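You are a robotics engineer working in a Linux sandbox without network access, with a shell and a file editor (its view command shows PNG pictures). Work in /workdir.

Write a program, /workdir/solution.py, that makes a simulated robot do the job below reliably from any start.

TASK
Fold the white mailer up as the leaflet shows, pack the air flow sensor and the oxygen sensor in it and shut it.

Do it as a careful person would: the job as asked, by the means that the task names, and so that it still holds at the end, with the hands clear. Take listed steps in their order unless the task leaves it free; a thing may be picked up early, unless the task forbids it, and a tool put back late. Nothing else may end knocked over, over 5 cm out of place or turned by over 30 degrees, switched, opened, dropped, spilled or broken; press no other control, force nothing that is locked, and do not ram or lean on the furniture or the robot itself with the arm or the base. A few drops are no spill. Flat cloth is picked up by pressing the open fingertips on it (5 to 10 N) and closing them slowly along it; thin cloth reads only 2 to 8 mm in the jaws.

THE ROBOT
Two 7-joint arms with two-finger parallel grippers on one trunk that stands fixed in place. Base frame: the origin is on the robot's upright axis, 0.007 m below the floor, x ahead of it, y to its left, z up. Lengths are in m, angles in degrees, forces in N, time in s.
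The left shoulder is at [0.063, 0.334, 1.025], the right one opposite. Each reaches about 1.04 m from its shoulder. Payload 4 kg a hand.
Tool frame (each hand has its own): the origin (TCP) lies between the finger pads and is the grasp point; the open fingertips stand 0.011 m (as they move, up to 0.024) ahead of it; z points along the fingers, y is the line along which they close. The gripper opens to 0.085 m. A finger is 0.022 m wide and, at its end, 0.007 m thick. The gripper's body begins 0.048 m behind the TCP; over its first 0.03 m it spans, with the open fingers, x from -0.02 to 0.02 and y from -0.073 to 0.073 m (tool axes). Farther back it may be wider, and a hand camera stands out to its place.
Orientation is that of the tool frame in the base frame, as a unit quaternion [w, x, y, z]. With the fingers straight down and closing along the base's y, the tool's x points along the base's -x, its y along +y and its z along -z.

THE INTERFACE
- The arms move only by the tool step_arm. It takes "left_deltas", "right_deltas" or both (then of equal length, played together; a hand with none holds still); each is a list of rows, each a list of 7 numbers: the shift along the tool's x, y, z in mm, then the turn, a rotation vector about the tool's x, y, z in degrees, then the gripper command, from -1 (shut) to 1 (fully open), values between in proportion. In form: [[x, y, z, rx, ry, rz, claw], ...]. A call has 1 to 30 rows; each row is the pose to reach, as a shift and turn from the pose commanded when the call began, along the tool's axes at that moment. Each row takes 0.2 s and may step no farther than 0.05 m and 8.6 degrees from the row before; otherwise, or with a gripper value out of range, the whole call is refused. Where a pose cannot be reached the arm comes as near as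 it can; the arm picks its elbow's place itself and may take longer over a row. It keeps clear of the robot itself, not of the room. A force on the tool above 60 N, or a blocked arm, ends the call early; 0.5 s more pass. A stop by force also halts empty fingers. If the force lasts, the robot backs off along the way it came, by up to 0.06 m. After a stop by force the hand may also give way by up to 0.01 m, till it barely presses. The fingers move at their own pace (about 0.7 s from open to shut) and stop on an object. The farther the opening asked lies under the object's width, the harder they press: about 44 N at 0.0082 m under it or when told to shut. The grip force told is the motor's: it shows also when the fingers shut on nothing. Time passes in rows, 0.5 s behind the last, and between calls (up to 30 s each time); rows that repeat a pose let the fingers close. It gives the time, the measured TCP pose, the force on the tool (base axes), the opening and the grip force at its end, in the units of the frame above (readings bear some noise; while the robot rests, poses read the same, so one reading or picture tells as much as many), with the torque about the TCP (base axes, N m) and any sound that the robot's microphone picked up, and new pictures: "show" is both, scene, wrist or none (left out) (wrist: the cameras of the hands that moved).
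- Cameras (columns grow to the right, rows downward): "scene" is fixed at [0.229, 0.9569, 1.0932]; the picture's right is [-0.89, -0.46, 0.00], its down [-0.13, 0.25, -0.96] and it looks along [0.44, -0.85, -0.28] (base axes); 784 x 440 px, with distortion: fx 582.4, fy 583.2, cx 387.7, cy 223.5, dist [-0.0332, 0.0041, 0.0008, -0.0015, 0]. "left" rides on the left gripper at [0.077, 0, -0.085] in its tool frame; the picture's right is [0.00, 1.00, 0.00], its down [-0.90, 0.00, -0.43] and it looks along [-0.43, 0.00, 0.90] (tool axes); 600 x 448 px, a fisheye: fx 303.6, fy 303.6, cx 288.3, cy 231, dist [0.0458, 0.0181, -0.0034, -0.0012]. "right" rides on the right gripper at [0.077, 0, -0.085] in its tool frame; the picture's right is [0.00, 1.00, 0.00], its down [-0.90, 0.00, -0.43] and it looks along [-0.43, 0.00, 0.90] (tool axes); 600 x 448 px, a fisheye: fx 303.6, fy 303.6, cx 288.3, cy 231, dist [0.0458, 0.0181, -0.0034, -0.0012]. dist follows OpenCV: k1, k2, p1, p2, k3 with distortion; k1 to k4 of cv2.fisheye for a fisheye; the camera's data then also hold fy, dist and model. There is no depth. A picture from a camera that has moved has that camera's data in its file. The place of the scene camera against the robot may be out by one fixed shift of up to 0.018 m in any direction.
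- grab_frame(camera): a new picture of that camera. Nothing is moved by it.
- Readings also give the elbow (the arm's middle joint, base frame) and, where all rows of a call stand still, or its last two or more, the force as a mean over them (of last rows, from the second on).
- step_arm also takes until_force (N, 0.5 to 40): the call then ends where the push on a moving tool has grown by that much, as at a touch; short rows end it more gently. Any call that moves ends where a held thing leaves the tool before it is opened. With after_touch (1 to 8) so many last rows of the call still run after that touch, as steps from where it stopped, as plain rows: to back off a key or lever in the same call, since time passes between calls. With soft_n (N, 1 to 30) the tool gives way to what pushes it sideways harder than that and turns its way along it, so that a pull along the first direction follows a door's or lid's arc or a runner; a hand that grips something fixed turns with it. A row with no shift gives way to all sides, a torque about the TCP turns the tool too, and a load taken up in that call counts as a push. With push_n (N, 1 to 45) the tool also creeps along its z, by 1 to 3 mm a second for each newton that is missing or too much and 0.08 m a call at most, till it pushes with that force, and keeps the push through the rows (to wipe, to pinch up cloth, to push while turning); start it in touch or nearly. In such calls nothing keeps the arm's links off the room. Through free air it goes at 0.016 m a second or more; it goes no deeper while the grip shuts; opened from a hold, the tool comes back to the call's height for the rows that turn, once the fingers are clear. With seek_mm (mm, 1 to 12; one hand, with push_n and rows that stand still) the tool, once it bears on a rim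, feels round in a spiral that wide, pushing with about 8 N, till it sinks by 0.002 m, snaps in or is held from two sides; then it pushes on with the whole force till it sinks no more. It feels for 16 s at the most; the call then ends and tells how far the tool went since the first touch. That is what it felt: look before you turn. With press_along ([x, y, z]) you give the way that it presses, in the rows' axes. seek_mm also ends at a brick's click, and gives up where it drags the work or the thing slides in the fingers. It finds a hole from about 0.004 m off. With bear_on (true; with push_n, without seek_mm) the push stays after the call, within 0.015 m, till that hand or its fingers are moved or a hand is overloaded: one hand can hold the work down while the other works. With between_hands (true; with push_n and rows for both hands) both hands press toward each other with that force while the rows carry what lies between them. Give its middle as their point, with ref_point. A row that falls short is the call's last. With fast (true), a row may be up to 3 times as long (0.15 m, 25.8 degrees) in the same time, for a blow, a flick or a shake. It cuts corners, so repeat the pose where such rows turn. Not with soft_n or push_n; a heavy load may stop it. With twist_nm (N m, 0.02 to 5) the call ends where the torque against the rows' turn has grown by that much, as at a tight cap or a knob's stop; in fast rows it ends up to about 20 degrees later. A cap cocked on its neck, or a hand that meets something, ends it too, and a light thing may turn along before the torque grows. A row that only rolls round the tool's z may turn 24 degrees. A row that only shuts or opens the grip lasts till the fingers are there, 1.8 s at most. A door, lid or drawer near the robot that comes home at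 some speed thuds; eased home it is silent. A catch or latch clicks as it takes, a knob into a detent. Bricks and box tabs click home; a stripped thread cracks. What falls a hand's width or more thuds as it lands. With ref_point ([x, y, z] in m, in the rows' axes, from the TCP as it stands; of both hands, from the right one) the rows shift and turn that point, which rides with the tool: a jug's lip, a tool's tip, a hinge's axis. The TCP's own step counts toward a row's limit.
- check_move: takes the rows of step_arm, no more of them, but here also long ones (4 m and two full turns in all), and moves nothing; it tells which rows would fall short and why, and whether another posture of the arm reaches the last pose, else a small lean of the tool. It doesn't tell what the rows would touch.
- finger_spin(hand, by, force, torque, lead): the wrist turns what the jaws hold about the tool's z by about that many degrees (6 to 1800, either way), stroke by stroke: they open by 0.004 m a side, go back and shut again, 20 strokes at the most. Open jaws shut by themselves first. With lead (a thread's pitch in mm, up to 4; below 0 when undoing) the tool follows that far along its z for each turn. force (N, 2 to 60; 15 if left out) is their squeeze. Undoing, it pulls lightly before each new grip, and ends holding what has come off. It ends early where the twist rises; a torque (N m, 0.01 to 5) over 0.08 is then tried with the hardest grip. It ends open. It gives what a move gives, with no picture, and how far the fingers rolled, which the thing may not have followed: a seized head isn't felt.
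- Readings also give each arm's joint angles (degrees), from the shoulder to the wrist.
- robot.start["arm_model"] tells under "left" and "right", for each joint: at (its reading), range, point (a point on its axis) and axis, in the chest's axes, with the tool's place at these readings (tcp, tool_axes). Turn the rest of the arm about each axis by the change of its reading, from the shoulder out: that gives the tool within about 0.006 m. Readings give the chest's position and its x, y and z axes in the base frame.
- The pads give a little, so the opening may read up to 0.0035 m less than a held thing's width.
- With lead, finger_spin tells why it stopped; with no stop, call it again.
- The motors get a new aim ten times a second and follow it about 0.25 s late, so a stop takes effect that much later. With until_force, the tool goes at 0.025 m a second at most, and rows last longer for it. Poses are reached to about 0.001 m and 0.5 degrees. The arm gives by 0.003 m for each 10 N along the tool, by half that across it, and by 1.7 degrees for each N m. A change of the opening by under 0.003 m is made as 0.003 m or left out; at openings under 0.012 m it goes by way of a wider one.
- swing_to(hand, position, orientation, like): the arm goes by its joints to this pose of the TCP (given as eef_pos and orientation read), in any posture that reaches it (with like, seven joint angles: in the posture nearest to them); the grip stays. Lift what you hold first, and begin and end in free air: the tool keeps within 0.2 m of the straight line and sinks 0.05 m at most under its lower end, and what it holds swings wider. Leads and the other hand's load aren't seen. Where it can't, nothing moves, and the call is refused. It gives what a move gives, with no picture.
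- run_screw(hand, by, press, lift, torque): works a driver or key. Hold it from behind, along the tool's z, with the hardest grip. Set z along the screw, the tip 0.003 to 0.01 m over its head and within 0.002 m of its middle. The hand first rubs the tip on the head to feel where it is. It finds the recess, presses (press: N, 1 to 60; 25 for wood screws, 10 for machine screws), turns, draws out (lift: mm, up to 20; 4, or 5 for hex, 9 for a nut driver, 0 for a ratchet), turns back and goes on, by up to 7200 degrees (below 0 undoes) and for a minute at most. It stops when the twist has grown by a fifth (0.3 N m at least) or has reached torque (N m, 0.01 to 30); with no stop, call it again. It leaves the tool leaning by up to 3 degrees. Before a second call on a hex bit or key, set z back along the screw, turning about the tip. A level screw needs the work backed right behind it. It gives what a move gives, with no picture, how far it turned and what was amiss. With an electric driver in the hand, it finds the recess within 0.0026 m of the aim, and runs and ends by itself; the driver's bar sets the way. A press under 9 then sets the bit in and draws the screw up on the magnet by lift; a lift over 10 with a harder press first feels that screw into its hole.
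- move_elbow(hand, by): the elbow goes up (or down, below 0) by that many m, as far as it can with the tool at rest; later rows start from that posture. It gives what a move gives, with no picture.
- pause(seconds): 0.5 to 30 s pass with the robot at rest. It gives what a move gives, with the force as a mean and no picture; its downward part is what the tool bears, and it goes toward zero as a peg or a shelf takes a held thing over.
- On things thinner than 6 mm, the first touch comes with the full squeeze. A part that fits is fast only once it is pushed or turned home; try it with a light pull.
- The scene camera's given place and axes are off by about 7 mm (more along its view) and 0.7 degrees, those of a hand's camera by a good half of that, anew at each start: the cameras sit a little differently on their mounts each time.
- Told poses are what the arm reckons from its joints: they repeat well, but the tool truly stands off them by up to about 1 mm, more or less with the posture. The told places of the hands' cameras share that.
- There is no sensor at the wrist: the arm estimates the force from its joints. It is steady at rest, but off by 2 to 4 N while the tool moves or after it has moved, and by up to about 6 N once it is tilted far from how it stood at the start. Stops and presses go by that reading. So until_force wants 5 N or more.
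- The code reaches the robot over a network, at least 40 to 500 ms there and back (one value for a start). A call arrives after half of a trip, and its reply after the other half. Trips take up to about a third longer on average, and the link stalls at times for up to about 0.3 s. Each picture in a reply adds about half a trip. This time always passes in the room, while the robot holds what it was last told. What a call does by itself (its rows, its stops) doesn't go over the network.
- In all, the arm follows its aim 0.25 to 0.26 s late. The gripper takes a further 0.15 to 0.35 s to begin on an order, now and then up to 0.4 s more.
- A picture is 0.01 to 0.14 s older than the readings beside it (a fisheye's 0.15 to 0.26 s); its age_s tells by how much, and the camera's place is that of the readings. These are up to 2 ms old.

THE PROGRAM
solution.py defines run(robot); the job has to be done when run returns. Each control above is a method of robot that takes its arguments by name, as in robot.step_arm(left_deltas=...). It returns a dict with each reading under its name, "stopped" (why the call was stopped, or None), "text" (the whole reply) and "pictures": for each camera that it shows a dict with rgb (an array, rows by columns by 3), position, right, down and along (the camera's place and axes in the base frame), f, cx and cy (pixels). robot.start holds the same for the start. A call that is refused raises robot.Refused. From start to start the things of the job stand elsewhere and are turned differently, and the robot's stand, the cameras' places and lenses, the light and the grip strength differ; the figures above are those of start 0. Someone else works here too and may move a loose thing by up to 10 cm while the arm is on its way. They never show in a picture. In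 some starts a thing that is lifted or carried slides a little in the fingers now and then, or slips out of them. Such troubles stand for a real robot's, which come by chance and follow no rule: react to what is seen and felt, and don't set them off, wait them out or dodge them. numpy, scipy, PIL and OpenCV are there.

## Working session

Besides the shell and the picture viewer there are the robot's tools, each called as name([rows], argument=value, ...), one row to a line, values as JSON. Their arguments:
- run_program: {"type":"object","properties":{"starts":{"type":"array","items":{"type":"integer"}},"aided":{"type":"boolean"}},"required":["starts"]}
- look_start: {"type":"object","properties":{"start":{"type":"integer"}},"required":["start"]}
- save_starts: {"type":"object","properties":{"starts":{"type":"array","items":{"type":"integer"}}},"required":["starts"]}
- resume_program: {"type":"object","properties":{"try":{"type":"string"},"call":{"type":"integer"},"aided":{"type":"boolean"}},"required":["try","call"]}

Start 0 reads:
time_s: 0.0
left_eef_pos: [0.4506, 0.4186, 1.0902]
left_orientation: [0.002, 0.002, 1.0, 0.0]
left_contact_force: [0.0, 0.0, 0.0]
left_ft_torque: [0.0, 0.0, 0.0]
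left_opening: 0.0852
left_grasp_force: 0.0
left_joint angles: [33.3, 17.7, 63.9, 86.3, -16.0, 85.7, -149.2]
left_elbow: [0.1768, 0.2639, 1.4238]
right_eef_pos: [0.3763, -0.0004, 1.0229]
right_orientation: [0.0, 0.001, 1.0, 0.0]
right_contact_force: [0.0, 0.0, 0.0]
right_ft_torque: [0.0, 0.0, 0.0]
right_opening: 0.0852
right_grasp_force: 0.0
right_joint angles: [45.9, 21.5, -0.2, 84.0, 0.1, 74.5, 133.8]
right_elbow: [0.1707, -0.2231, 1.4161]
chest position: [-0.0, 0.0, 1.025]
chest axes: [[1.0, -0.0005, 0.0], [0.0005, 1.0, 0.0], [0.0, 0.0, 1.0]]
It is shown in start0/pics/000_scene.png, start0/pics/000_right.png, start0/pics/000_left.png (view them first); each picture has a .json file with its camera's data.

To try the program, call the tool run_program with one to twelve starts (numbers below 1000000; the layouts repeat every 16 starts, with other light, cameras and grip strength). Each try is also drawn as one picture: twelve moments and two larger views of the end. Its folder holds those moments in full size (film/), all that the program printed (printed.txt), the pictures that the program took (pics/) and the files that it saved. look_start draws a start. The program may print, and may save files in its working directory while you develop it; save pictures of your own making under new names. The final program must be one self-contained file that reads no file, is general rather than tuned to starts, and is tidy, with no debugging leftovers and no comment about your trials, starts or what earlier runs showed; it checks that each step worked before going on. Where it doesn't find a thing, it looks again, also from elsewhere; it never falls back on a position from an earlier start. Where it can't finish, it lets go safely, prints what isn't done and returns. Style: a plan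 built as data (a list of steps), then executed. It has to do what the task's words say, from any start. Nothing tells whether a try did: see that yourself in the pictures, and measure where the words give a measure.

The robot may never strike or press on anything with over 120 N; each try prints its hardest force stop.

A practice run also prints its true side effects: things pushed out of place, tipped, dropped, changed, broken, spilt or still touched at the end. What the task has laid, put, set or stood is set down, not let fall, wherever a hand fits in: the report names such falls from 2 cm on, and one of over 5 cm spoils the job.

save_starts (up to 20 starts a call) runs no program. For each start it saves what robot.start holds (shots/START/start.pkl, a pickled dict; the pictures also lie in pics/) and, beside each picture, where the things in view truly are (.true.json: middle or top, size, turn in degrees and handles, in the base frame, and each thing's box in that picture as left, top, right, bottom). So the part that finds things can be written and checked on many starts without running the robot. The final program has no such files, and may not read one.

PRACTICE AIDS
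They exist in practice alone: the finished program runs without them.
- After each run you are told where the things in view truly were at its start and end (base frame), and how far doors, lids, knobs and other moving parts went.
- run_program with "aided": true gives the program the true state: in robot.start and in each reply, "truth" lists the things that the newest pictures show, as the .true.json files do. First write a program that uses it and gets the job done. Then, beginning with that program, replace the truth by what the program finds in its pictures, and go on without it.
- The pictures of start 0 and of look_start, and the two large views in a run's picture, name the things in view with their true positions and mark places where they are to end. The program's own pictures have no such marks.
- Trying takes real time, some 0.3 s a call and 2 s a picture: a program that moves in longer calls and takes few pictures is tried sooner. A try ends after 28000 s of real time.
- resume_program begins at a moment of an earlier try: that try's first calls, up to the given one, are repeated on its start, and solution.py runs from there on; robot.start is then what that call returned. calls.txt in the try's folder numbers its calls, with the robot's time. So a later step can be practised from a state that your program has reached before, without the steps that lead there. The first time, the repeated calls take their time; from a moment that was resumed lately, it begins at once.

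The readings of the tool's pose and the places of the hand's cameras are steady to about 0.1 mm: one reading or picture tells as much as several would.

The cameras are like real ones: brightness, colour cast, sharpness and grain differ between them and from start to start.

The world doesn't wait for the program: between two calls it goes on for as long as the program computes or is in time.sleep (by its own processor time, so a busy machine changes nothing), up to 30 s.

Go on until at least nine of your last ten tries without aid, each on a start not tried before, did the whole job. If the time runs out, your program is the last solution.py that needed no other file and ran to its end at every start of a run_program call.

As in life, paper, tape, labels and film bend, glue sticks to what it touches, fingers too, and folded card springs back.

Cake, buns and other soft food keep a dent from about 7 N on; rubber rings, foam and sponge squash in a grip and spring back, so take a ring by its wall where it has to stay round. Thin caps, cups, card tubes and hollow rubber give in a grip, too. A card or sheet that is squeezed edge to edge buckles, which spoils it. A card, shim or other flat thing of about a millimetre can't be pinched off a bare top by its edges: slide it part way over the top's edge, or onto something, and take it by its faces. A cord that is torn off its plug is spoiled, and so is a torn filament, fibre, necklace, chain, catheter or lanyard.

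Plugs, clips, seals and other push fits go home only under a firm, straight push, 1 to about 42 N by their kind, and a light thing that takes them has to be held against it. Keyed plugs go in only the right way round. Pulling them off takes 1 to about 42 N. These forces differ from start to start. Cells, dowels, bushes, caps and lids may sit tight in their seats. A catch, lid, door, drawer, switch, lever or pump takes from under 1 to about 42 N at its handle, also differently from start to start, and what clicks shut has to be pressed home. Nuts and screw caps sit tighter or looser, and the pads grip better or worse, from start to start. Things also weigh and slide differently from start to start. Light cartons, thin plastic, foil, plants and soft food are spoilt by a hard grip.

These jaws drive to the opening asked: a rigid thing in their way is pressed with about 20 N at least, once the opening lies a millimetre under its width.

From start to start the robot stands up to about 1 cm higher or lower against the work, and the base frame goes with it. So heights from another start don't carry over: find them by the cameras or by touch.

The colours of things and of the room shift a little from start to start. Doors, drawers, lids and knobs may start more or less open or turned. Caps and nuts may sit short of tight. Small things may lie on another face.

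```bash
cd /workdir; ls -laR . | head -50; cat start0/pics/*.json
```

```text
.:
total 16
drwxr-xr-x  4 agent agent 4096 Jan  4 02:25 .
drwxr-xr-x 22 root  root  4096 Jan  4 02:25 ..
drwxr-xr-x  2 agent agent 4096 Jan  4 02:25 pics
drwxr-xr-x  3 agent agent 4096 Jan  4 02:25 start0

./pics:
total 8
drwxr-xr-x 2 agent agent 4096 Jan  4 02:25 .
drwxr-xr-x 4 agent agent 4096 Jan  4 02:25 ..

./start0:
total 12
drwxr-xr-x 3 agent agent 4096 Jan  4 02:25 .
drwxr-xr-x 4 agent agent 4096 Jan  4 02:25 ..
drwxr-xr-x 2 agent agent 4096 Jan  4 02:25 pics

./start0/pics:
total 1152
drwxr-xr-x 2 agent agent   4096 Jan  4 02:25 .
drwxr-xr-x 3 agent agent   4096 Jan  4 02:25 ..
-rw-r--r-- 1 agent agent    270 Jan  1  1970 000_left.json
-rw-r--r-- 1 agent agent 416099 Jan  1  1970 000_left.png
-rw-r--r-- 1 agent agent    269 Jan  1  1970 000_right.json
-rw-r--r-- 1 agent agent 325054 Jan  1  1970 000_right.png
-rw-r--r-- 1 agent agent    277 Jan  1  1970 000_scene.json
-rw-r--r-- 1 agent agent 413176 Jan  1  1970 000_scene.png
{"position": [0.372, 0.4166, 1.1741], "right": [0.0026, 1.0, -0.0], "down": [0.9016, -0.0024, 0.4327], "along": [0.4327, -0.0012, -0.9016], "f": 303.6, "cx": 288.3, "cy": 231.0, "fy": 303.6, "dist": [0.0458, 0.0181, -0.0034, -0.0012], "model": "fisheye", "age_s": 0.211}{"position": [0.3001, 0.0006, 1.1078], "right": [0.0015, 1.0, 0.0001], "down": [0.9028, -0.0014, 0.43], "along": [0.43, -0.0005, -0.9028], "f": 303.6, "cx": 288.3, "cy": 231.0, "fy": 303.6, "dist": [0.0458, 0.0181, -0.0034, -0.0012], "model": "fisheye", "age_s": 0.172}{"position": [0.229, 0.9569, 1.0932], "right": [-0.8895, -0.4568, 0.0], "down": [-0.1267, 0.2468, -0.9608], "along": [0.4389, -0.8546, -0.2774], "f": 582.4, "cx": 387.7, "cy": 223.5, "fy": 583.2, "dist": [-0.0332, 0.0041, 0.0008, -0.0015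, 0], "model": "radial", "age_s": 0.027}
```

View /workdir/start0/pics/000_scene.png

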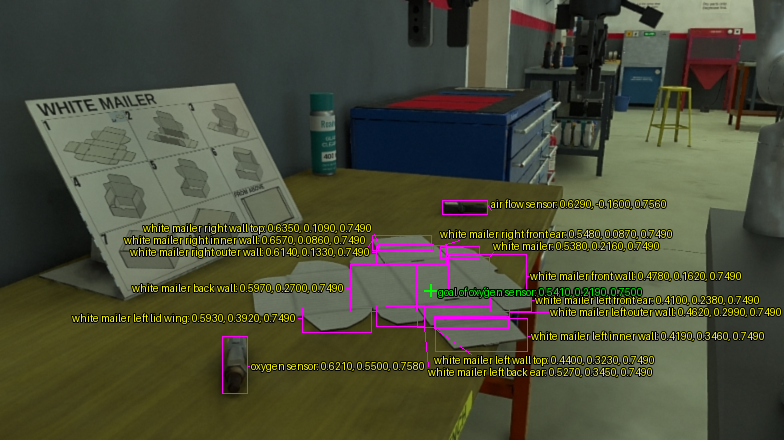

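View /workdir/start0/pics/000_right.png

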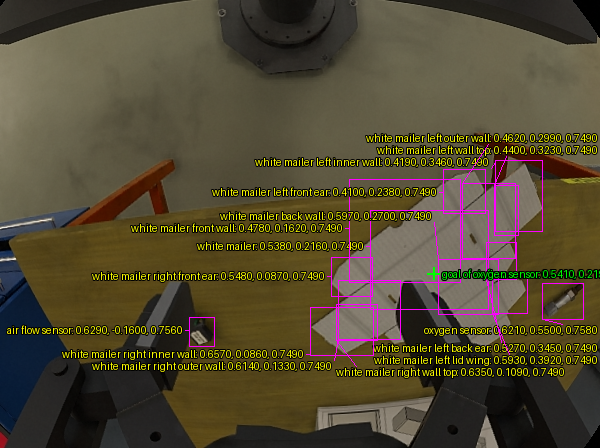

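View /workdir/start0/pics/000_left.png

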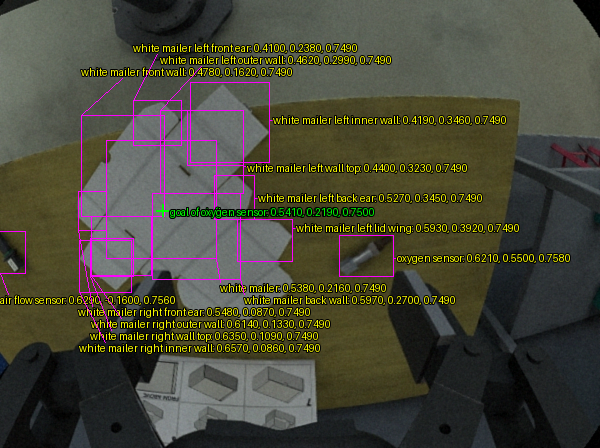

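save_starts(starts=[0,1,2,3,4,5,6,7,8,9,10,11,12,13,14,15])

```text
shots/0: start.pkl, pics/000_scene.true.json, pics/000_right.true.json, pics/000_left.true.json
shots/1: start.pkl, pics/000_scene.true.json, pics/000_right.true.json, pics/000_left.true.json
shots/2: start.pkl, pics/000_scene.true.json, pics/000_right.true.json, pics/000_left.true.json
shots/3: start.pkl, pics/000_scene.true.json, pics/000_right.true.json, pics/000_left.true.json
shots/4: start.pkl, pics/000_scene.true.json, pics/000_right.true.json, pics/000_left.true.json
shots/5: start.pkl, pics/000_scene.true.json, pics/000_right.true.json, pics/000_left.true.json
shots/6: start.pkl, pics/000_scene.true.json, pics/000_right.true.json, pics/000_left.true.json
shots/7: start.pkl, pics/000_scene.true.json, pics/000_right.true.json, pics/000_left.true.json
shots/8: start.pkl, pics/000_scene.true.json, pics/000_right.true.json, pics/000_left.true.json
shots/9: start.pkl, pics/000_scene.true.json, pics/000_right.true.json, pics/000_left.true.json
shots/10: start.pkl, pics/000_scene.true.json, pics/000_right.true.json, pics/000_left.true.json
shots/11: start.pkl, pics/000_scene.true.json, pics/000_right.true.json, pics/000_left.true.json
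shots/12: start.pkl, pics/000_scene.true.json, pics/000_right.true.json, pics/000_left.true.json
shots/13: start.pkl, pics/000_scene.true.json, pics/000_right.true.json, pics/000_left.true.json
shots/14: start.pkl, pics/000_scene.true.json, pics/000_right.true.json, pics/000_left.true.json
shots/15: start.pkl, pics/000_scene.true.json, pics/000_right.true.json, pics/000_left.true.json
```

```bash
cd /workdir; ls -la shots/0 shots/0/pics; cat shots/0/pics/000_scene.true.json; echo; cat shots/0/pics/000_left.true.json; python3 -c "
import pickle
s=pickle.load(open('shots/0/start.pkl','rb'))
for k,v in s.items():
    if k=='pictures':
        for c,p in v.items(): print(c,{a:(b if a!='rgb' else b.shape) for a,b in p.items()})
    else: print(k,v)
"; nproc; free -g; pip list 2>/dev/null
```

```text
shots/0:
total 2604
drwxr-xr-x  3 agent agent    4096 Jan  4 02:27 .
drwxr-xr-x 18 agent agent    4096 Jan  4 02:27 ..
drwxr-xr-x  2 agent agent    4096 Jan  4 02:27 pics
-rw-r--r--  1 agent agent 2652677 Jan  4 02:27 start.pkl

shots/0/pics:
total 1128
drwxr-xr-x 2 agent agent   4096 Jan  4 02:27 .
drwxr-xr-x 3 agent agent   4096 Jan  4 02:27 ..
-rw-r--r-- 1 agent agent    270 Jan  1  1970 000_left.json
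-rw-r--r-- 1 agent agent 413215 Jan  1  1970 000_left.png
-rw-r--r-- 1 agent agent   3479 Jan  1  1970 000_left.true.json
-rw-r--r-- 1 agent agent    269 Jan  1  1970 000_right.json
-rw-r--r-- 1 agent agent 310853 Jan  1  1970 000_right.png
-rw-r--r-- 1 agent agent   3487 Jan  1  1970 000_right.true.json
-rw-r--r-- 1 agent agent    277 Jan  1  1970 000_scene.json
-rw-r--r-- 1 agent agent 395295 Jan  1  1970 000_scene.png
-rw-r--r-- 1 agent agent   3487 Jan  1  1970 000_scene.true.json
{"time_s": 0.0, "things": [{"name": "white mailer", "centre": [0.538, 0.216, 0.749], "size": [0.166, 0.103, 0.003], "yaw": -48.0, "tilt": 0, "foot_top_z": [0.747, 0.75], "box": [385, 257, 489, 306]}, {"name": "air flow sensor", "centre": [0.629, -0.16, 0.756], "size": [0.092, 0.048, 0.019], "yaw": 28.0, "tilt": 2, "foot_top_z": [0.745, 0.768], "box": [442, 200, 487, 214]}, {"name": "white mailer inside", "top": [0.541, 0.219, 0.75], "size": [0.122, 0.076], "yaw": -48.0}, {"name": "oxygen sensor", "centre": [0.621, 0.55, 0.758], "size": [0.096, 0.025, 0.022], "yaw": -50.0, "tilt": 0, "foot_top_z": [0.747, 0.769], "box": [222, 336, 247, 393]}, {"name": "white mailer front wall", "centre": [0.478, 0.162, 0.749], "moves": "turns", "axis": [-0.67, 0.74, 0.0], "pivot": [0.5, 0.181, 0.749], "now": 0.0, "shut_open": [90.0, 0.0], "box": [448, 254, 526, 297]}, {"name": "white mailer right front ear", "centre": [0.548, 0.087, 0.749], "handles": [[0.563, 0.077, 0.749]], "moves": "turns", "axis": [-0.74, -0.67, 0.0], "pivot": [0.532, 0.102, 0.749], "now": -0.0, "shut_open": [90.0, 0.0], "box": [440, 246, 479, 258]}, {"name": "white mailer left inner wall", "centre": [0.419, 0.346, 0.749], "handles": [[0.405, 0.362, 0.749]], "moves": "turns", "axis": [0.74, 0.67, 0.0], "pivot": [0.438, 0.325, 0.749], "now":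 -0.0, "shut_open": [90.0, 0.0], "box": [435, 318, 527, 351]}, {"name": "white mailer left wall top", "centre": [0.44, 0.323, 0.749], "moves": "turns", "axis": [0.74, 0.67, 0.0], "pivot": [0.442, 0.32, 0.749], "now": -0.0, "shut_open": [90.0, 0.0], "box": [434, 316, 508, 328]}, {"name": "white mailer left back ear", "centre": [0.527, 0.345, 0.749], "handles": [[0.513, 0.355, 0.749]], "moves": "turns", "axis": [0.74, 0.67, 0.0], "pivot": [0.544, 0.33, 0.749], "now": 0.0, "shut_open": [90.0, 0.0], "box": [376, 305, 424, 326]}, {"name": "white mailer left outer wall", "centre": [0.462, 0.299, 0.749], "moves": "turns", "axis": [0.74, 0.67, 0.0], "pivot": [0.481, 0.277, 0.749], "now": -0.0, "shut_open": [90.0, 0.0], "box": [417, 297, 509, 327]}, {"name": "white mailer left front ear", "centre": [0.41, 0.238, 0.749], "handles": [[0.402, 0.253, 0.749]], "moves": "turns", "axis": [0.74, 0.67, 0.0], "pivot": [0.424, 0.22, 0.749], "now": -0.0, "shut_open": [90.0, 0.0], "box": [490, 292, 531, 311]}, {"name": "white mailer left lid wing", "centre": [0.593, 0.392, 0.749], "handles": [[0.587, 0.414, 0.749]], "moves": "turns", "axis": [0.74, 0.67, 0.0], "pivot": [0.606, 0.376, 0.749], "now": 0.0, "shut_open": [90.0, 0.0], "box": [302, 307, 371, 332]}, {"name": "white mailer right outer wall", "centre": [0.614, 0.133, 0.749], "moves": "turns", "axis": [-0.74, -0.67, 0.0], "pivot": [0.594, 0.154, 0.749], "now": -0.0, "shut_open": [90.0, 0.0], "box": [376, 245, 446, 264]}, {"name": "white mailer right wall top", "centre": [0.635, 0.109, 0.749], "moves": "turns", "axis": [-0.74, -0.67, 0.0], "pivot": [0.633, 0.112, 0.749], "now": -0.0, "shut_open": [90.0, 0.0], "box": [378, 244, 433, 250]}, {"name": "white mailer back wall", "centre": [0.597, 0.27, 0.749], "moves": "turns", "axis": [0.67,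 -0.74, 0.0], "pivot": [0.576, 0.251, 0.749], "now": -0.0, "shut_open": [90.0, 0.0], "box": [350, 264, 416, 311]}, {"name": "white mailer right inner wall", "centre": [0.657, 0.086, 0.749], "handles": [[0.671, 0.07, 0.749]], "moves": "turns", "axis": [-0.74, -0.67, 0.0], "pivot": [0.638, 0.107, 0.749], "now": -0.0, "shut_open": [90.0, 0.0], "box": [372, 235, 431, 250]}]}
{"time_s": 0.0, "things": [{"name": "white mailer", "centre": [0.538, 0.216, 0.749], "size": [0.166, 0.103, 0.003], "yaw": -48.0, "tilt": 0, "foot_top_z": [0.747, 0.75], "box": [106, 140, 216, 258]}, {"name": "air flow sensor", "centre": [0.629, -0.16, 0.756], "size": [0.092, 0.048, 0.019], "yaw": 28.0, "tilt": 2, "foot_top_z": [0.745, 0.768], "box": [-8, 231, 25, 273]}, {"name": "white mailer inside", "top": [0.541, 0.219, 0.75], "size": [0.122, 0.076], "yaw": -48.0}, {"name": "oxygen sensor", "centre": [0.621, 0.55, 0.758], "size": [0.096, 0.025, 0.022], "yaw": -50.0, "tilt": 0, "foot_top_z": [0.747, 0.769], "box": [339, 235, 393, 276]}, {"name": "white mailer front wall", "centre": [0.478, 0.162, 0.749], "moves": "turns", "axis": [-0.67, 0.74, 0.0], "pivot": [0.5, 0.181, 0.749], "now": 0.0, "shut_open": [90.0, 0.0], "box": [81, 115, 164, 216]}, {"name": "white mailer right front ear", "centre": [0.548, 0.087, 0.749], "handles": [[0.563, 0.077, 0.749]], "moves": "turns", "axis": [-0.74, -0.67, 0.0], "pivot": [0.532, 0.102, 0.749], "now": -0.0, "shut_open": [90.0, 0.0], "box": [78, 191, 106, 230]}, {"name": "white mailer left inner wall", "centre": [0.419, 0.346, 0.749], "handles": [[0.405, 0.362, 0.749]], "moves": "turns", "axis": [0.74, 0.67, 0.0], "pivot": [0.438, 0.325, 0.749], "now": -0.0, "shut_open": [90.0, 0.0], "box": [190, 82, 269, 162]}, {"name": "white mailer left wall top", "centre": [0.44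, 0.323, 0.749], "moves": "turns", "axis": [0.74, 0.67, 0.0], "pivot": [0.442, 0.32, 0.749], "now": -0.0, "shut_open": [90.0, 0.0], "box": [187, 110, 243, 165]}, {"name": "white mailer left back ear", "centre": [0.527, 0.345, 0.749], "handles": [[0.513, 0.355, 0.749]], "moves": "turns", "axis": [0.74, 0.67, 0.0], "pivot": [0.544, 0.33, 0.749], "now": 0.0, "shut_open": [90.0, 0.0], "box": [214, 175, 254, 219]}, {"name": "white mailer left outer wall", "centre": [0.462, 0.299, 0.749], "moves": "turns", "axis": [0.74, 0.67, 0.0], "pivot": [0.481, 0.277, 0.749], "now": -0.0, "shut_open": [90.0, 0.0], "box": [160, 110, 243, 193]}, {"name": "white mailer left front ear", "centre": [0.41, 0.238, 0.749], "handles": [[0.402, 0.253, 0.749]], "moves": "turns", "axis": [0.74, 0.67, 0.0], "pivot": [0.424, 0.22, 0.749], "now": -0.0, "shut_open": [90.0, 0.0], "box": [133, 100, 181, 145]}, {"name": "white mailer left lid wing", "centre": [0.593, 0.392, 0.749], "handles": [[0.587, 0.414, 0.749]], "moves": "turns", "axis": [0.74, 0.67, 0.0], "pivot": [0.606, 0.376, 0.749], "now": 0.0, "shut_open": [90.0, 0.0], "box": [237, 219, 292, 261]}, {"name": "white mailer right outer wall", "centre": [0.614, 0.133, 0.749], "moves": "turns", "axis": [-0.74, -0.67, 0.0], "pivot": [0.594, 0.154, 0.749], "now": -0.0, "shut_open": [90.0, 0.0], "box": [91, 216, 151, 275]}, {"name": "white mailer right wall top", "centre": [0.635, 0.109, 0.749], "moves": "turns", "axis": [-0.74, -0.67, 0.0], "pivot": [0.633, 0.112, 0.749], "now": -0.0, "shut_open": [90.0, 0.0], "box": [90, 238, 133, 276]}, {"name": "white mailer back wall", "centre": [0.597, 0.27, 0.749], "moves": "turns", "axis": [0.67, -0.74, 0.0], "pivot": [0.576, 0.251, 0.749], "now": -0.0, "shut_open": [90.0, 0.0], "box": [152, 193, 240, 279]}, {"name":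 "white mailer right inner wall", "centre": [0.657, 0.086, 0.749], "handles": [[0.671, 0.07, 0.749]], "moves": "turns", "axis": [-0.74, -0.67, 0.0], "pivot": [0.638, 0.107, 0.749], "now": -0.0, "shut_open": [90.0, 0.0], "box": [79, 240, 131, 292]}]}stopped None
text time_s: 0.0
left_eef_pos: [0.4506, 0.4186, 1.0902]
left_orientation: [0.002, 0.002, 1.0, 0.0]
left_contact_force: [0.0, 0.0, 0.0]
left_ft_torque: [0.0, 0.0, 0.0]
left_opening: 0.0852
left_grasp_force: 0.0
left_joint angles: [33.3, 17.7, 63.9, 86.3, -16.0, 85.7, -149.2]
left_elbow: [0.1768, 0.2639, 1.4238]
right_eef_pos: [0.3763, -0.0004, 1.0229]
right_orientation: [0.0, 0.001, 1.0, 0.0]
right_contact_force: [0.0, 0.0, 0.0]
right_ft_torque: [0.0, 0.0, 0.0]
right_opening: 0.0852
right_grasp_force: 0.0
right_joint angles: [45.9, 21.5, -0.2, 84.0, 0.1, 74.5, 133.8]
right_elbow: [0.1707, -0.2231, 1.4161]
chest position: [-0.0, 0.0, 1.025]
chest axes: [[1.0, -0.0005, 0.0], [0.0005, 1.0, 0.0], [0.0, 0.0, 1.0]]
time_s 0.0
left_eef_pos [0.4506, 0.4186, 1.0902]
left_orientation [0.002, 0.002, 1.0, 0.0]
left_contact_force [0.0, 0.0, 0.0]
left_ft_torque [0.0, 0.0, 0.0]
left_opening 0.0852
left_grasp_force 0.0
left_joint angles [33.3, 17.7, 63.9, 86.3, -16.0, 85.7, -149.2]
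left_elbow [0.1768, 0.2639, 1.4238]
right_eef_pos [0.3763, -0.0004, 1.0229]
right_orientation [0.0, 0.001, 1.0, 0.0]
right_contact_force [0.0, 0.0, 0.0]
right_ft_torque [0.0, 0.0, 0.0]
right_opening 0.0852
right_grasp_force 0.0
right_joint angles [45.9, 21.5, -0.2, 84.0, 0.1, 74.5, 133.8]
right_elbow [0.1707, -0.2231, 1.4161]
chest position [-0.0, 0.0, 1.025]
chest axes [[1.0, -0.0005, 0.0], [0.0005, 1.0, 0.0], [0.0, 0.0, 1.0]]
scene {'position': array([0.229 , 0.9569, 1.0932]), 'right': array([-0.8895, -0.4568,  0.    ]), 'down': array([-0.1267,  0.2468, -0.9608]), 'along': array([ 0.4389, -0.8546, -0.2774]), 'f': 582.4, 'cx': 387.7, 'cy': 223.5, 'fy': 583.2, 'dist': array([-0.0332,  0.0041,  0.0008, -0.0015,  0.    ]), 'model': 'radial', 'age_s': 0.027, 'rgb': (440, 784, 3)}
right {'position': array([3.0010e-01, 6.0000e-04, 1.1078e+00]), 'right': array([1.5e-03, 1.0e+00, 1.0e-04]), 'down': array([ 0.9028, -0.0014,  0.43  ]), 'along': array([ 4.300e-01, -5.000e-04, -9.028e-01]), 'f': 303.6, 'cx': 288.3, 'cy': 231.0, 'fy': 303.6, 'dist': array([ 0.0458,  0.0181, -0.0034, -0.0012]), 'model': 'fisheye', 'age_s': 0.172, 'rgb': (448, 600, 3)}
left {'position': array([0.372 , 0.4166, 1.1741]), 'right': array([ 0.0026,  1.    , -0.    ]), 'down': array([ 0.9016, -0.0024,  0.4327]), 'along': array([ 0.4327, -0.0012, -0.9016]), 'f': 303.6, 'cx': 288.3, 'cy': 231.0, 'fy': 303.6, 'dist': array([ 0.0458,  0.0181, -0.0034, -0.0012]), 'model': 'fisheye', 'age_s': 0.211, 'rgb': (448, 600, 3)}
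arm_model {'left': {'at': [33.28, 17.75, 63.92, 86.26, -16.01, 85.75, -149.17], 'range': [[-175.0, 175.0], [-126.0, 126.0], [-175.0, 175.0], [2.0, 145.0], [-175.0, 175.0], [-117.0, 117.0], [-175.0, 175.0]], 'point': [[0.06, 0.33, -0.1284], [0.0629, 0.3345, 0.0], [0.1201, 0.3046, 0.2004], [0.1767, 0.2641, 0.399], [0.3585, 0.3649, 0.3823], [0.4494, 0.4187, 0.3748], [0.45, 0.4186, 0.2073]], 'axis': [[0.0, 0.0, -1.0], [0.5487, 0.836, 0.0], [0.2548, -0.1673, 0.9524], [-0.474, 0.8369, 0.2738], [0.8577, 0.5091, -0.0715], [-0.5105, 0.8599, -0.0014], [0.003, 0.0002, -1.0]], 'slides': [False, False, False, False, False, False, False], 'tcp': [0.4504, 0.4186, 0.0653], 'tool_axes': [[-1.0, 0.0023, -0.003], [0.0023, 1.0, 0.0002], [0.003, 0.0002, -1.0]]}, 'right': {'at': [45.9, 21.47, -0.18, 84.01, 0.08, 74.52, 133.85], 'range': [[-175.0, 175.0], [-126.0, 126.0], [-175.0, 175.0], [2.0, 145.0], [-175.0, 175.0], [-117.0, 117.0], [-175.0, 175.0]], 'point': [[0.06, -0.33, -0.1284], [0.0639, -0.3337, 0.0], [0.122, -0.2829, 0.1958], [0.171, -0.2232, 0.3916], [0.3057, -0.074, 0.336], [0.3764, -0.0004, 0.3077], [0.3763, -0.0002, 0.1403]], 'axis': [[0.0, 0.0, 1.0], [-0.7182, 0.6959, 0.0], [-0.2547, -0.2628, -0.9306], [-0.7202, 0.6937, 0.0012], [-0.6684, -0.6943, 0.2668], [-0.7205, 0.6935, -0.0002], [-0.0002, 0.0, 1.0]], 'slides': [False, False, False, False, False, False, False], 'tcp': [0.3763, -0.0002, -0.0018], 'tool_axes': [[-1.0, 0.001, -0.0002], [0.001, 1.0, 0.0], [0.0002, 0.0, -1.0]]}}
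2
               total        used        free      shared  buff/cache   available
Mem:               3           0           3           0           0           3
Swap:              0           0           0
```

View /workdir/shots/0/pics/000_scene.png

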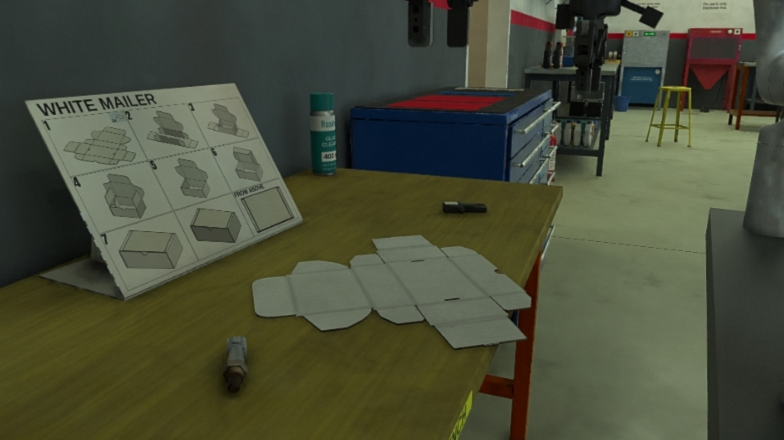

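```bash
cd /workdir; mkdir -p tmp; python3 -c "
from PIL import Image
import json
for cam,(w,h) in (('scene',(784,440)),('left',(600,448)),('right',(600,448))):
  for part in (0,1):
    im=Image.new('RGB',(w*2,h*4) if cam=='scene' else (w*3,h*3))
    for i in range(8):
        a=Image.open(f'shots/{i+8*part}/pics/000_{cam}.png')
        n=2 if cam=='scene' else 3
        im.paste(a,((i%n)*w,(i//n)*h))
    im.save(f'tmp/all_{cam}{part}.png')
import pickle
for i in range(16):
    th={}
    for c in ('scene','left','right'):
        for t in json.load(open(f'shots/{i}/pics/000_{c}.true.json'))['things']:
            th[t['name']]=t
    s=pickle.load(open(f'shots/{i}/start.pkl','rb'))
    print(i,s['left_eef_pos'],s['right_eef_pos'],s['pictures']['scene']['position'],s['chest position'],len(th))
    for n in ('white mailer','white mailer inside','air flow sensor','oxygen sensor'):
        t=th.get(n); print('   ',{k:v for k,v in t.items() if k!='box'} if t else None)
    print('   ',[n for n in th if not n.startswith('white mailer')])
"; python3 --version; python3 -c "
import numpy,scipy,cv2;print(numpy.__version__,scipy.__version__,cv2.__version__)
import matplotlib"; python3 -c "import mujoco"
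```

```text
0 [0.4506, 0.4186, 1.0902] [0.3763, -0.0004, 1.0229] [0.229  0.9569 1.0932] [-0.0, 0.0, 1.025] 16
    {'name': 'white mailer', 'centre': [0.538, 0.216, 0.749], 'size': [0.166, 0.103, 0.003], 'yaw': -48.0, 'tilt': 0, 'foot_top_z': [0.747, 0.75]}
    {'name': 'white mailer inside', 'top': [0.541, 0.219, 0.75], 'size': [0.122, 0.076], 'yaw': -48.0}
    {'name': 'air flow sensor', 'centre': [0.629, -0.16, 0.756], 'size': [0.092, 0.048, 0.019], 'yaw': 28.0, 'tilt': 2, 'foot_top_z': [0.745, 0.768]}
    {'name': 'oxygen sensor', 'centre': [0.621, 0.55, 0.758], 'size': [0.096, 0.025, 0.022], 'yaw': -50.0, 'tilt': 0, 'foot_top_z': [0.747, 0.769]}
    ['air flow sensor', 'oxygen sensor']
1 [0.4502, 0.0945, 1.0342] [0.5371, -0.3229, 0.9974] [0.4195 0.6236 1.1111] [0.0002, -0.0, 1.0248] 16
    {'name': 'white mailer', 'centre': [0.625, -0.139, 0.751], 'size': [0.166, 0.103, 0.003], 'yaw': 21.0, 'tilt': 0, 'foot_top_z': [0.749, 0.752]}
    {'name': 'white mailer inside', 'top': [0.623, -0.136, 0.752], 'size': [0.122, 0.076], 'yaw': 21.0}
    {'name': 'air flow sensor', 'centre': [0.682, -0.414, 0.759], 'size': [0.092, 0.048, 0.019], 'yaw': -133.0, 'tilt': 2, 'foot_top_z': [0.748, 0.77]}
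    {'name': 'oxygen sensor', 'centre': [0.851, 0.069, 0.76], 'size': [0.096, 0.025, 0.022], 'yaw': -122.0, 'tilt': 0, 'foot_top_z': [0.749, 0.771]}
    ['air flow sensor', 'oxygen sensor']
2 [0.5257, 0.1379, 0.9818] [0.4406, -0.318, 1.0502] [0.2265 0.6674 1.2461] [-0.0001, 0.0, 1.0247] 16
    {'name': 'white mailer', 'centre': [0.618, -0.078, 0.744], 'size': [0.166, 0.103, 0.003], 'yaw': -102.0, 'tilt': 0, 'foot_top_z': [0.743, 0.746]}
    {'name': 'white mailer inside', 'top': [0.622, -0.079, 0.746], 'size': [0.122, 0.076], 'yaw': -102.0}
    {'name': 'air flow sensor', 'centre': [0.535, -0.387, 0.752], 'size': [0.092, 0.048, 0.019], 'yaw': 153.0, 'tilt': 2, 'foot_top_z': [0.741, 0.763]}
    {'name': 'oxygen sensor', 'centre': [0.491, 0.224, 0.754], 'size': [0.096, 0.025, 0.022], 'yaw': -114.0, 'tilt': 0, 'foot_top_z': [0.743, 0.765]}
    ['air flow sensor', 'oxygen sensor']
3 [0.5392, 0.0651, 1.0646] [0.4206, -0.4272, 1.0832] [0.4361 0.5168 1.2391] [-0.0, -0.0, 1.0249] 16
    {'name': 'white mailer', 'centre': [0.634, -0.245, 0.746], 'size': [0.166, 0.103, 0.003], 'yaw': 151.0, 'tilt': 0, 'foot_top_z': [0.744, 0.747]}
    {'name': 'white mailer inside', 'top': [0.632, -0.249, 0.747], 'size': [0.122, 0.076], 'yaw': 151.0}
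    {'name': 'air flow sensor', 'centre': [0.749, -0.493, 0.753], 'size': [0.092, 0.048, 0.019], 'yaw': 176.0, 'tilt': 2, 'foot_top_z': [0.742, 0.765]}
    {'name': 'oxygen sensor', 'centre': [0.716, 0.068, 0.755], 'size': [0.096, 0.025, 0.022], 'yaw': -27.0, 'tilt': 0, 'foot_top_z': [0.744, 0.766]}
    ['air flow sensor', 'oxygen sensor']
4 [0.5214, 0.3484, 1.0154] [0.4749, -0.5584, 0.9981] [0.1448 0.84   1.0844] [-0.0, 0.0001, 1.0247] 16
    {'name': 'white mailer', 'centre': [0.642, 0.197, 0.744], 'size': [0.166, 0.103, 0.003], 'yaw': -96.0, 'tilt': 0, 'foot_top_z': [0.743, 0.746]}
    {'name': 'white mailer inside', 'top': [0.646, 0.197, 0.746], 'size': [0.122, 0.076], 'yaw': -96.0}
    {'name': 'air flow sensor', 'centre': [0.855, -0.153, 0.752], 'size': [0.092, 0.048, 0.019], 'yaw': 172.0, 'tilt': 2, 'foot_top_z': [0.741, 0.764]}
    {'name': 'oxygen sensor', 'centre': [0.742, 0.478, 0.754], 'size': [0.096, 0.025, 0.022], 'yaw': 96.0, 'tilt': 0, 'foot_top_z': [0.743, 0.765]}
    ['air flow sensor', 'oxygen sensor']
5 [0.4555, 0.5919, 1.0321] [0.4491, -0.3061, 1.0602] [ 0.0017 -0.6913  1.1166] [0.0, 0.0001, 1.0247] 15
    {'name': 'white mailer', 'centre': [0.534, -0.099, 0.751], 'size': [0.166, 0.103, 0.003], 'yaw': -41.0, 'tilt': 0, 'foot_top_z': [0.749, 0.752]}
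    {'name': 'white mailer inside', 'top': [0.537, -0.096, 0.752], 'size': [0.122, 0.076], 'yaw': -41.0}
    {'name': 'air flow sensor', 'centre': [0.585, -0.397, 0.759], 'size': [0.092, 0.048, 0.019], 'yaw': -116.0, 'tilt': 2, 'foot_top_z': [0.748, 0.77]}
    {'name': 'oxygen sensor', 'centre': [0.795, 0.18, 0.76], 'size': [0.096, 0.025, 0.022], 'yaw': 176.0, 'tilt': 0, 'foot_top_z': [0.749, 0.771]}
    ['air flow sensor', 'oxygen sensor']
6 [0.529, 0.1234, 0.9872] [0.5167, -0.3281, 1.011] [-0.0368 -1.0881  1.2387] [0.0001, -0.0, 1.0249] 16
    {'name': 'white mailer', 'centre': [0.588, -0.051, 0.747], 'size': [0.166, 0.103, 0.003], 'yaw': -108.0, 'tilt': 0, 'foot_top_z': [0.745, 0.748]}
    {'name': 'white mailer inside', 'top': [0.592, -0.052, 0.748], 'size': [0.122, 0.076], 'yaw': -108.0}
    {'name': 'air flow sensor', 'centre': [0.634, -0.397, 0.754], 'size': [0.092, 0.048, 0.019], 'yaw': -173.0, 'tilt': 2, 'foot_top_z': [0.743, 0.766]}
    {'name': 'oxygen sensor', 'centre': [0.715, 0.13, 0.756], 'size': [0.096, 0.025, 0.022], 'yaw': -38.0, 'tilt': 0, 'foot_top_z': [0.745, 0.767]}
    ['air flow sensor', 'oxygen sensor']
7 [0.5375, 0.0784, 1.0035] [0.5488, -0.5149, 0.9827] [0.317  0.5924 1.1054] [0.0001, -0.0001, 1.0247] 16
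    {'name': 'white mailer', 'centre': [0.6, -0.201, 0.75], 'size': [0.166, 0.103, 0.003], 'yaw': -45.0, 'tilt': 0, 'foot_top_z': [0.748, 0.751]}
    {'name': 'white mailer inside', 'top': [0.603, -0.198, 0.751], 'size': [0.122, 0.076], 'yaw': -45.0}
    {'name': 'air flow sensor', 'centre': [0.639, -0.451, 0.757], 'size': [0.092, 0.048, 0.019], 'yaw': -138.0, 'tilt': 2, 'foot_top_z': [0.746, 0.769]}
    {'name': 'oxygen sensor', 'centre': [0.522, 0.092, 0.759], 'size': [0.096, 0.025, 0.022], 'yaw': -165.0, 'tilt': 0, 'foot_top_z': [0.748, 0.77]}
    ['air flow sensor', 'oxygen sensor']
8 [0.492, 0.4094, 0.9803] [0.5271, -0.1332, 1.0111] [ 0.0403 -0.8738  1.284 ] [-0.0001, 0.0001, 1.0248] 16
    {'name': 'white mailer', 'centre': [0.555, 0.162, 0.736], 'size': [0.166, 0.103, 0.003], 'yaw': -109.0, 'tilt': 0, 'foot_top_z': [0.735, 0.738]}
    {'name': 'white mailer inside', 'top': [0.559, 0.161, 0.738], 'size': [0.122, 0.076], 'yaw': -109.0}
    {'name': 'air flow sensor', 'centre': [0.602, -0.17, 0.744], 'size': [0.092, 0.048, 0.019], 'yaw': -92.0, 'tilt': 2, 'foot_top_z': [0.733, 0.755]}
    {'name': 'oxygen sensor', 'centre': [0.673, 0.428, 0.746], 'size': [0.096, 0.025, 0.022], 'yaw': -34.0, 'tilt': 0, 'foot_top_z': [0.735, 0.757]}
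    ['air flow sensor', 'oxygen sensor']
9 [0.5026, 0.2059, 1.0573] [0.5627, -0.2758, 0.9796] [0.1143 0.5909 1.0751] [0.0, 0.0001, 1.0249] 16
    {'name': 'white mailer', 'centre': [0.604, -0.086, 0.744], 'size': [0.166, 0.103, 0.003], 'yaw': -96.0, 'tilt': 0, 'foot_top_z': [0.743, 0.746]}
    {'name': 'white mailer inside', 'top': [0.608, -0.087, 0.746], 'size': [0.122, 0.076], 'yaw': -96.0}
    {'name': 'air flow sensor', 'centre': [0.765, -0.347, 0.752], 'size': [0.092, 0.048, 0.019], 'yaw': -22.0, 'tilt': 2, 'foot_top_z': [0.741, 0.764]}
    {'name': 'oxygen sensor', 'centre': [0.649, 0.308, 0.754], 'size': [0.096, 0.025, 0.022], 'yaw': 1.0, 'tilt': 0, 'foot_top_z': [0.743, 0.765]}
    ['air flow sensor', 'oxygen sensor']
10 [0.4363, 0.1446, 1.0839] [0.5414, -0.3164, 0.9869] [ 0.6499 -0.8968  1.1404] [-0.0, 0.0001, 1.025] 16
    {'name': 'white mailer', 'centre': [0.7, -0.111, 0.749], 'size': [0.166, 0.103, 0.003], 'yaw': 112.0, 'tilt': 0, 'foot_top_z': [0.747, 0.75]}
    {'name': 'white mailer inside', 'top': [0.696, -0.112, 0.75], 'size': [0.122, 0.076], 'yaw': 112.0}
    {'name': 'air flow sensor', 'centre': [0.7, -0.383, 0.757], 'size': [0.092, 0.048, 0.019], 'yaw': -119.0, 'tilt': 2, 'foot_top_z': [0.745, 0.768]}
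    {'name': 'oxygen sensor', 'centre': [0.653, 0.222, 0.758], 'size': [0.096, 0.025, 0.022], 'yaw': 70.0, 'tilt': 0, 'foot_top_z': [0.747, 0.769]}
    ['air flow sensor', 'oxygen sensor']
11 [0.49, 0.2367, 1.0453] [0.4379, -0.6166, 1.031] [-0.0867 -0.7704  1.1288] [0.0, -0.0001, 1.0248] 16
    {'name': 'white mailer', 'centre': [0.566, 0.042, 0.743], 'size': [0.166, 0.103, 0.003], 'yaw': 68.0, 'tilt': 0, 'foot_top_z': [0.741, 0.744]}
    {'name': 'white mailer inside', 'top': [0.562, 0.044, 0.744], 'size': [0.122, 0.076], 'yaw': 68.0}
    {'name': 'air flow sensor', 'centre': [0.637, -0.221, 0.75], 'size': [0.092, 0.048, 0.019], 'yaw': 104.0, 'tilt': 2, 'foot_top_z': [0.739, 0.762]}
    {'name': 'oxygen sensor', 'centre': [0.591, 0.412, 0.752], 'size': [0.096, 0.025, 0.022], 'yaw': -102.0, 'tilt': 0, 'foot_top_z': [0.741, 0.763]}
    ['air flow sensor', 'oxygen sensor']
12 [0.4879, 0.2403, 1.0053] [0.4384, -0.1388, 1.0561] [ 0.1042 -0.8018  1.195 ] [-0.0001, 0.0001, 1.025] 16
    {'name': 'white mailer', 'centre': [0.633, 0.043, 0.744], 'size': [0.166, 0.103, 0.003], 'yaw': 144.0, 'tilt': 0, 'foot_top_z': [0.742, 0.745]}
    {'name': 'white mailer inside', 'top': [0.63, 0.04, 0.745], 'size': [0.122, 0.076], 'yaw': 144.0}
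    {'name': 'air flow sensor', 'centre': [0.767, -0.412, 0.751], 'size': [0.092, 0.048, 0.019], 'yaw': -71.0, 'tilt': 2, 'foot_top_z': [0.74, 0.763]}
    {'name': 'oxygen sensor', 'centre': [0.49, 0.348, 0.753], 'size': [0.096, 0.025, 0.022], 'yaw': -9.0, 'tilt': 0, 'foot_top_z': [0.742, 0.764]}
    ['air flow sensor', 'oxygen sensor']
13 [0.3762, 0.0022, 0.9907] [0.4362, -0.3991, 1.0749] [ 0.1566 -0.8341  1.1781] [-0.0, 0.0001, 1.0248] 15
    {'name': 'white mailer', 'centre': [0.622, -0.294, 0.733], 'size': [0.166, 0.103, 0.003], 'yaw': -9.0, 'tilt': 0, 'foot_top_z': [0.732, 0.735]}
    {'name': 'white mailer inside', 'top': [0.622, -0.291, 0.735], 'size': [0.122, 0.076], 'yaw': -9.0}
    {'name': 'air flow sensor', 'centre': [0.546, -0.469, 0.741], 'size': [0.092, 0.048, 0.019], 'yaw': 123.0, 'tilt': 2, 'foot_top_z': [0.73, 0.752]}
    {'name': 'oxygen sensor', 'centre': [0.637, 0.16, 0.743], 'size': [0.096, 0.025, 0.022], 'yaw': 47.0, 'tilt': 0, 'foot_top_z': [0.732, 0.754]}
    ['air flow sensor', 'oxygen sensor']
14 [0.4573, 0.045, 0.966] [0.4766, -0.4077, 1.002] [ 0.3357 -0.8306  1.0542] [0.0, -0.0002, 1.0249] 16
    {'name': 'white mailer', 'centre': [0.642, -0.181, 0.734], 'size': [0.166, 0.103, 0.003], 'yaw': 31.0, 'tilt': 0, 'foot_top_z': [0.733, 0.736]}
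    {'name': 'white mailer inside', 'top': [0.64, -0.178, 0.736], 'size': [0.122, 0.076], 'yaw': 31.0}
    {'name': 'air flow sensor', 'centre': [0.74, -0.378, 0.742], 'size': [0.092, 0.048, 0.019], 'yaw': 105.0, 'tilt': 2, 'foot_top_z': [0.731, 0.753]}
    {'name': 'oxygen sensor', 'centre': [0.703, 0.193, 0.744], 'size': [0.096, 0.025, 0.022], 'yaw': -160.0, 'tilt': 0, 'foot_top_z': [0.733, 0.755]}
    ['air flow sensor', 'oxygen sensor']
15 [0.5212, 0.1536, 1.0143] [0.4804, -0.2549, 1.0709] [ 0.313  -0.8704  1.0871] [-0.0001, 0.0001, 1.0248] 16
    {'name': 'white mailer', 'centre': [0.633, 0.034, 0.734], 'size': [0.166, 0.103, 0.003], 'yaw': 174.0, 'tilt': 0, 'foot_top_z': [0.733, 0.736]}
    {'name': 'white mailer inside', 'top': [0.633, 0.03, 0.736], 'size': [0.122, 0.076], 'yaw': 174.0}
    {'name': 'air flow sensor', 'centre': [0.579, -0.407, 0.742], 'size': [0.092, 0.048, 0.019], 'yaw': -94.0, 'tilt': 2, 'foot_top_z': [0.731, 0.754]}
    {'name': 'oxygen sensor', 'centre': [0.662, 0.229, 0.744], 'size': [0.096, 0.025, 0.022], 'yaw': -103.0, 'tilt': 0, 'foot_top_z': [0.733, 0.755]}
    ['air flow sensor', 'oxygen sensor']
Python 3.13.15
2.3.5 1.16.1 4.12.0Traceback (most recent call last):
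  File "<string>", line 3, in <module>
    import matplotlib
ModuleNotFoundError: No module named 'matplotlib'
```

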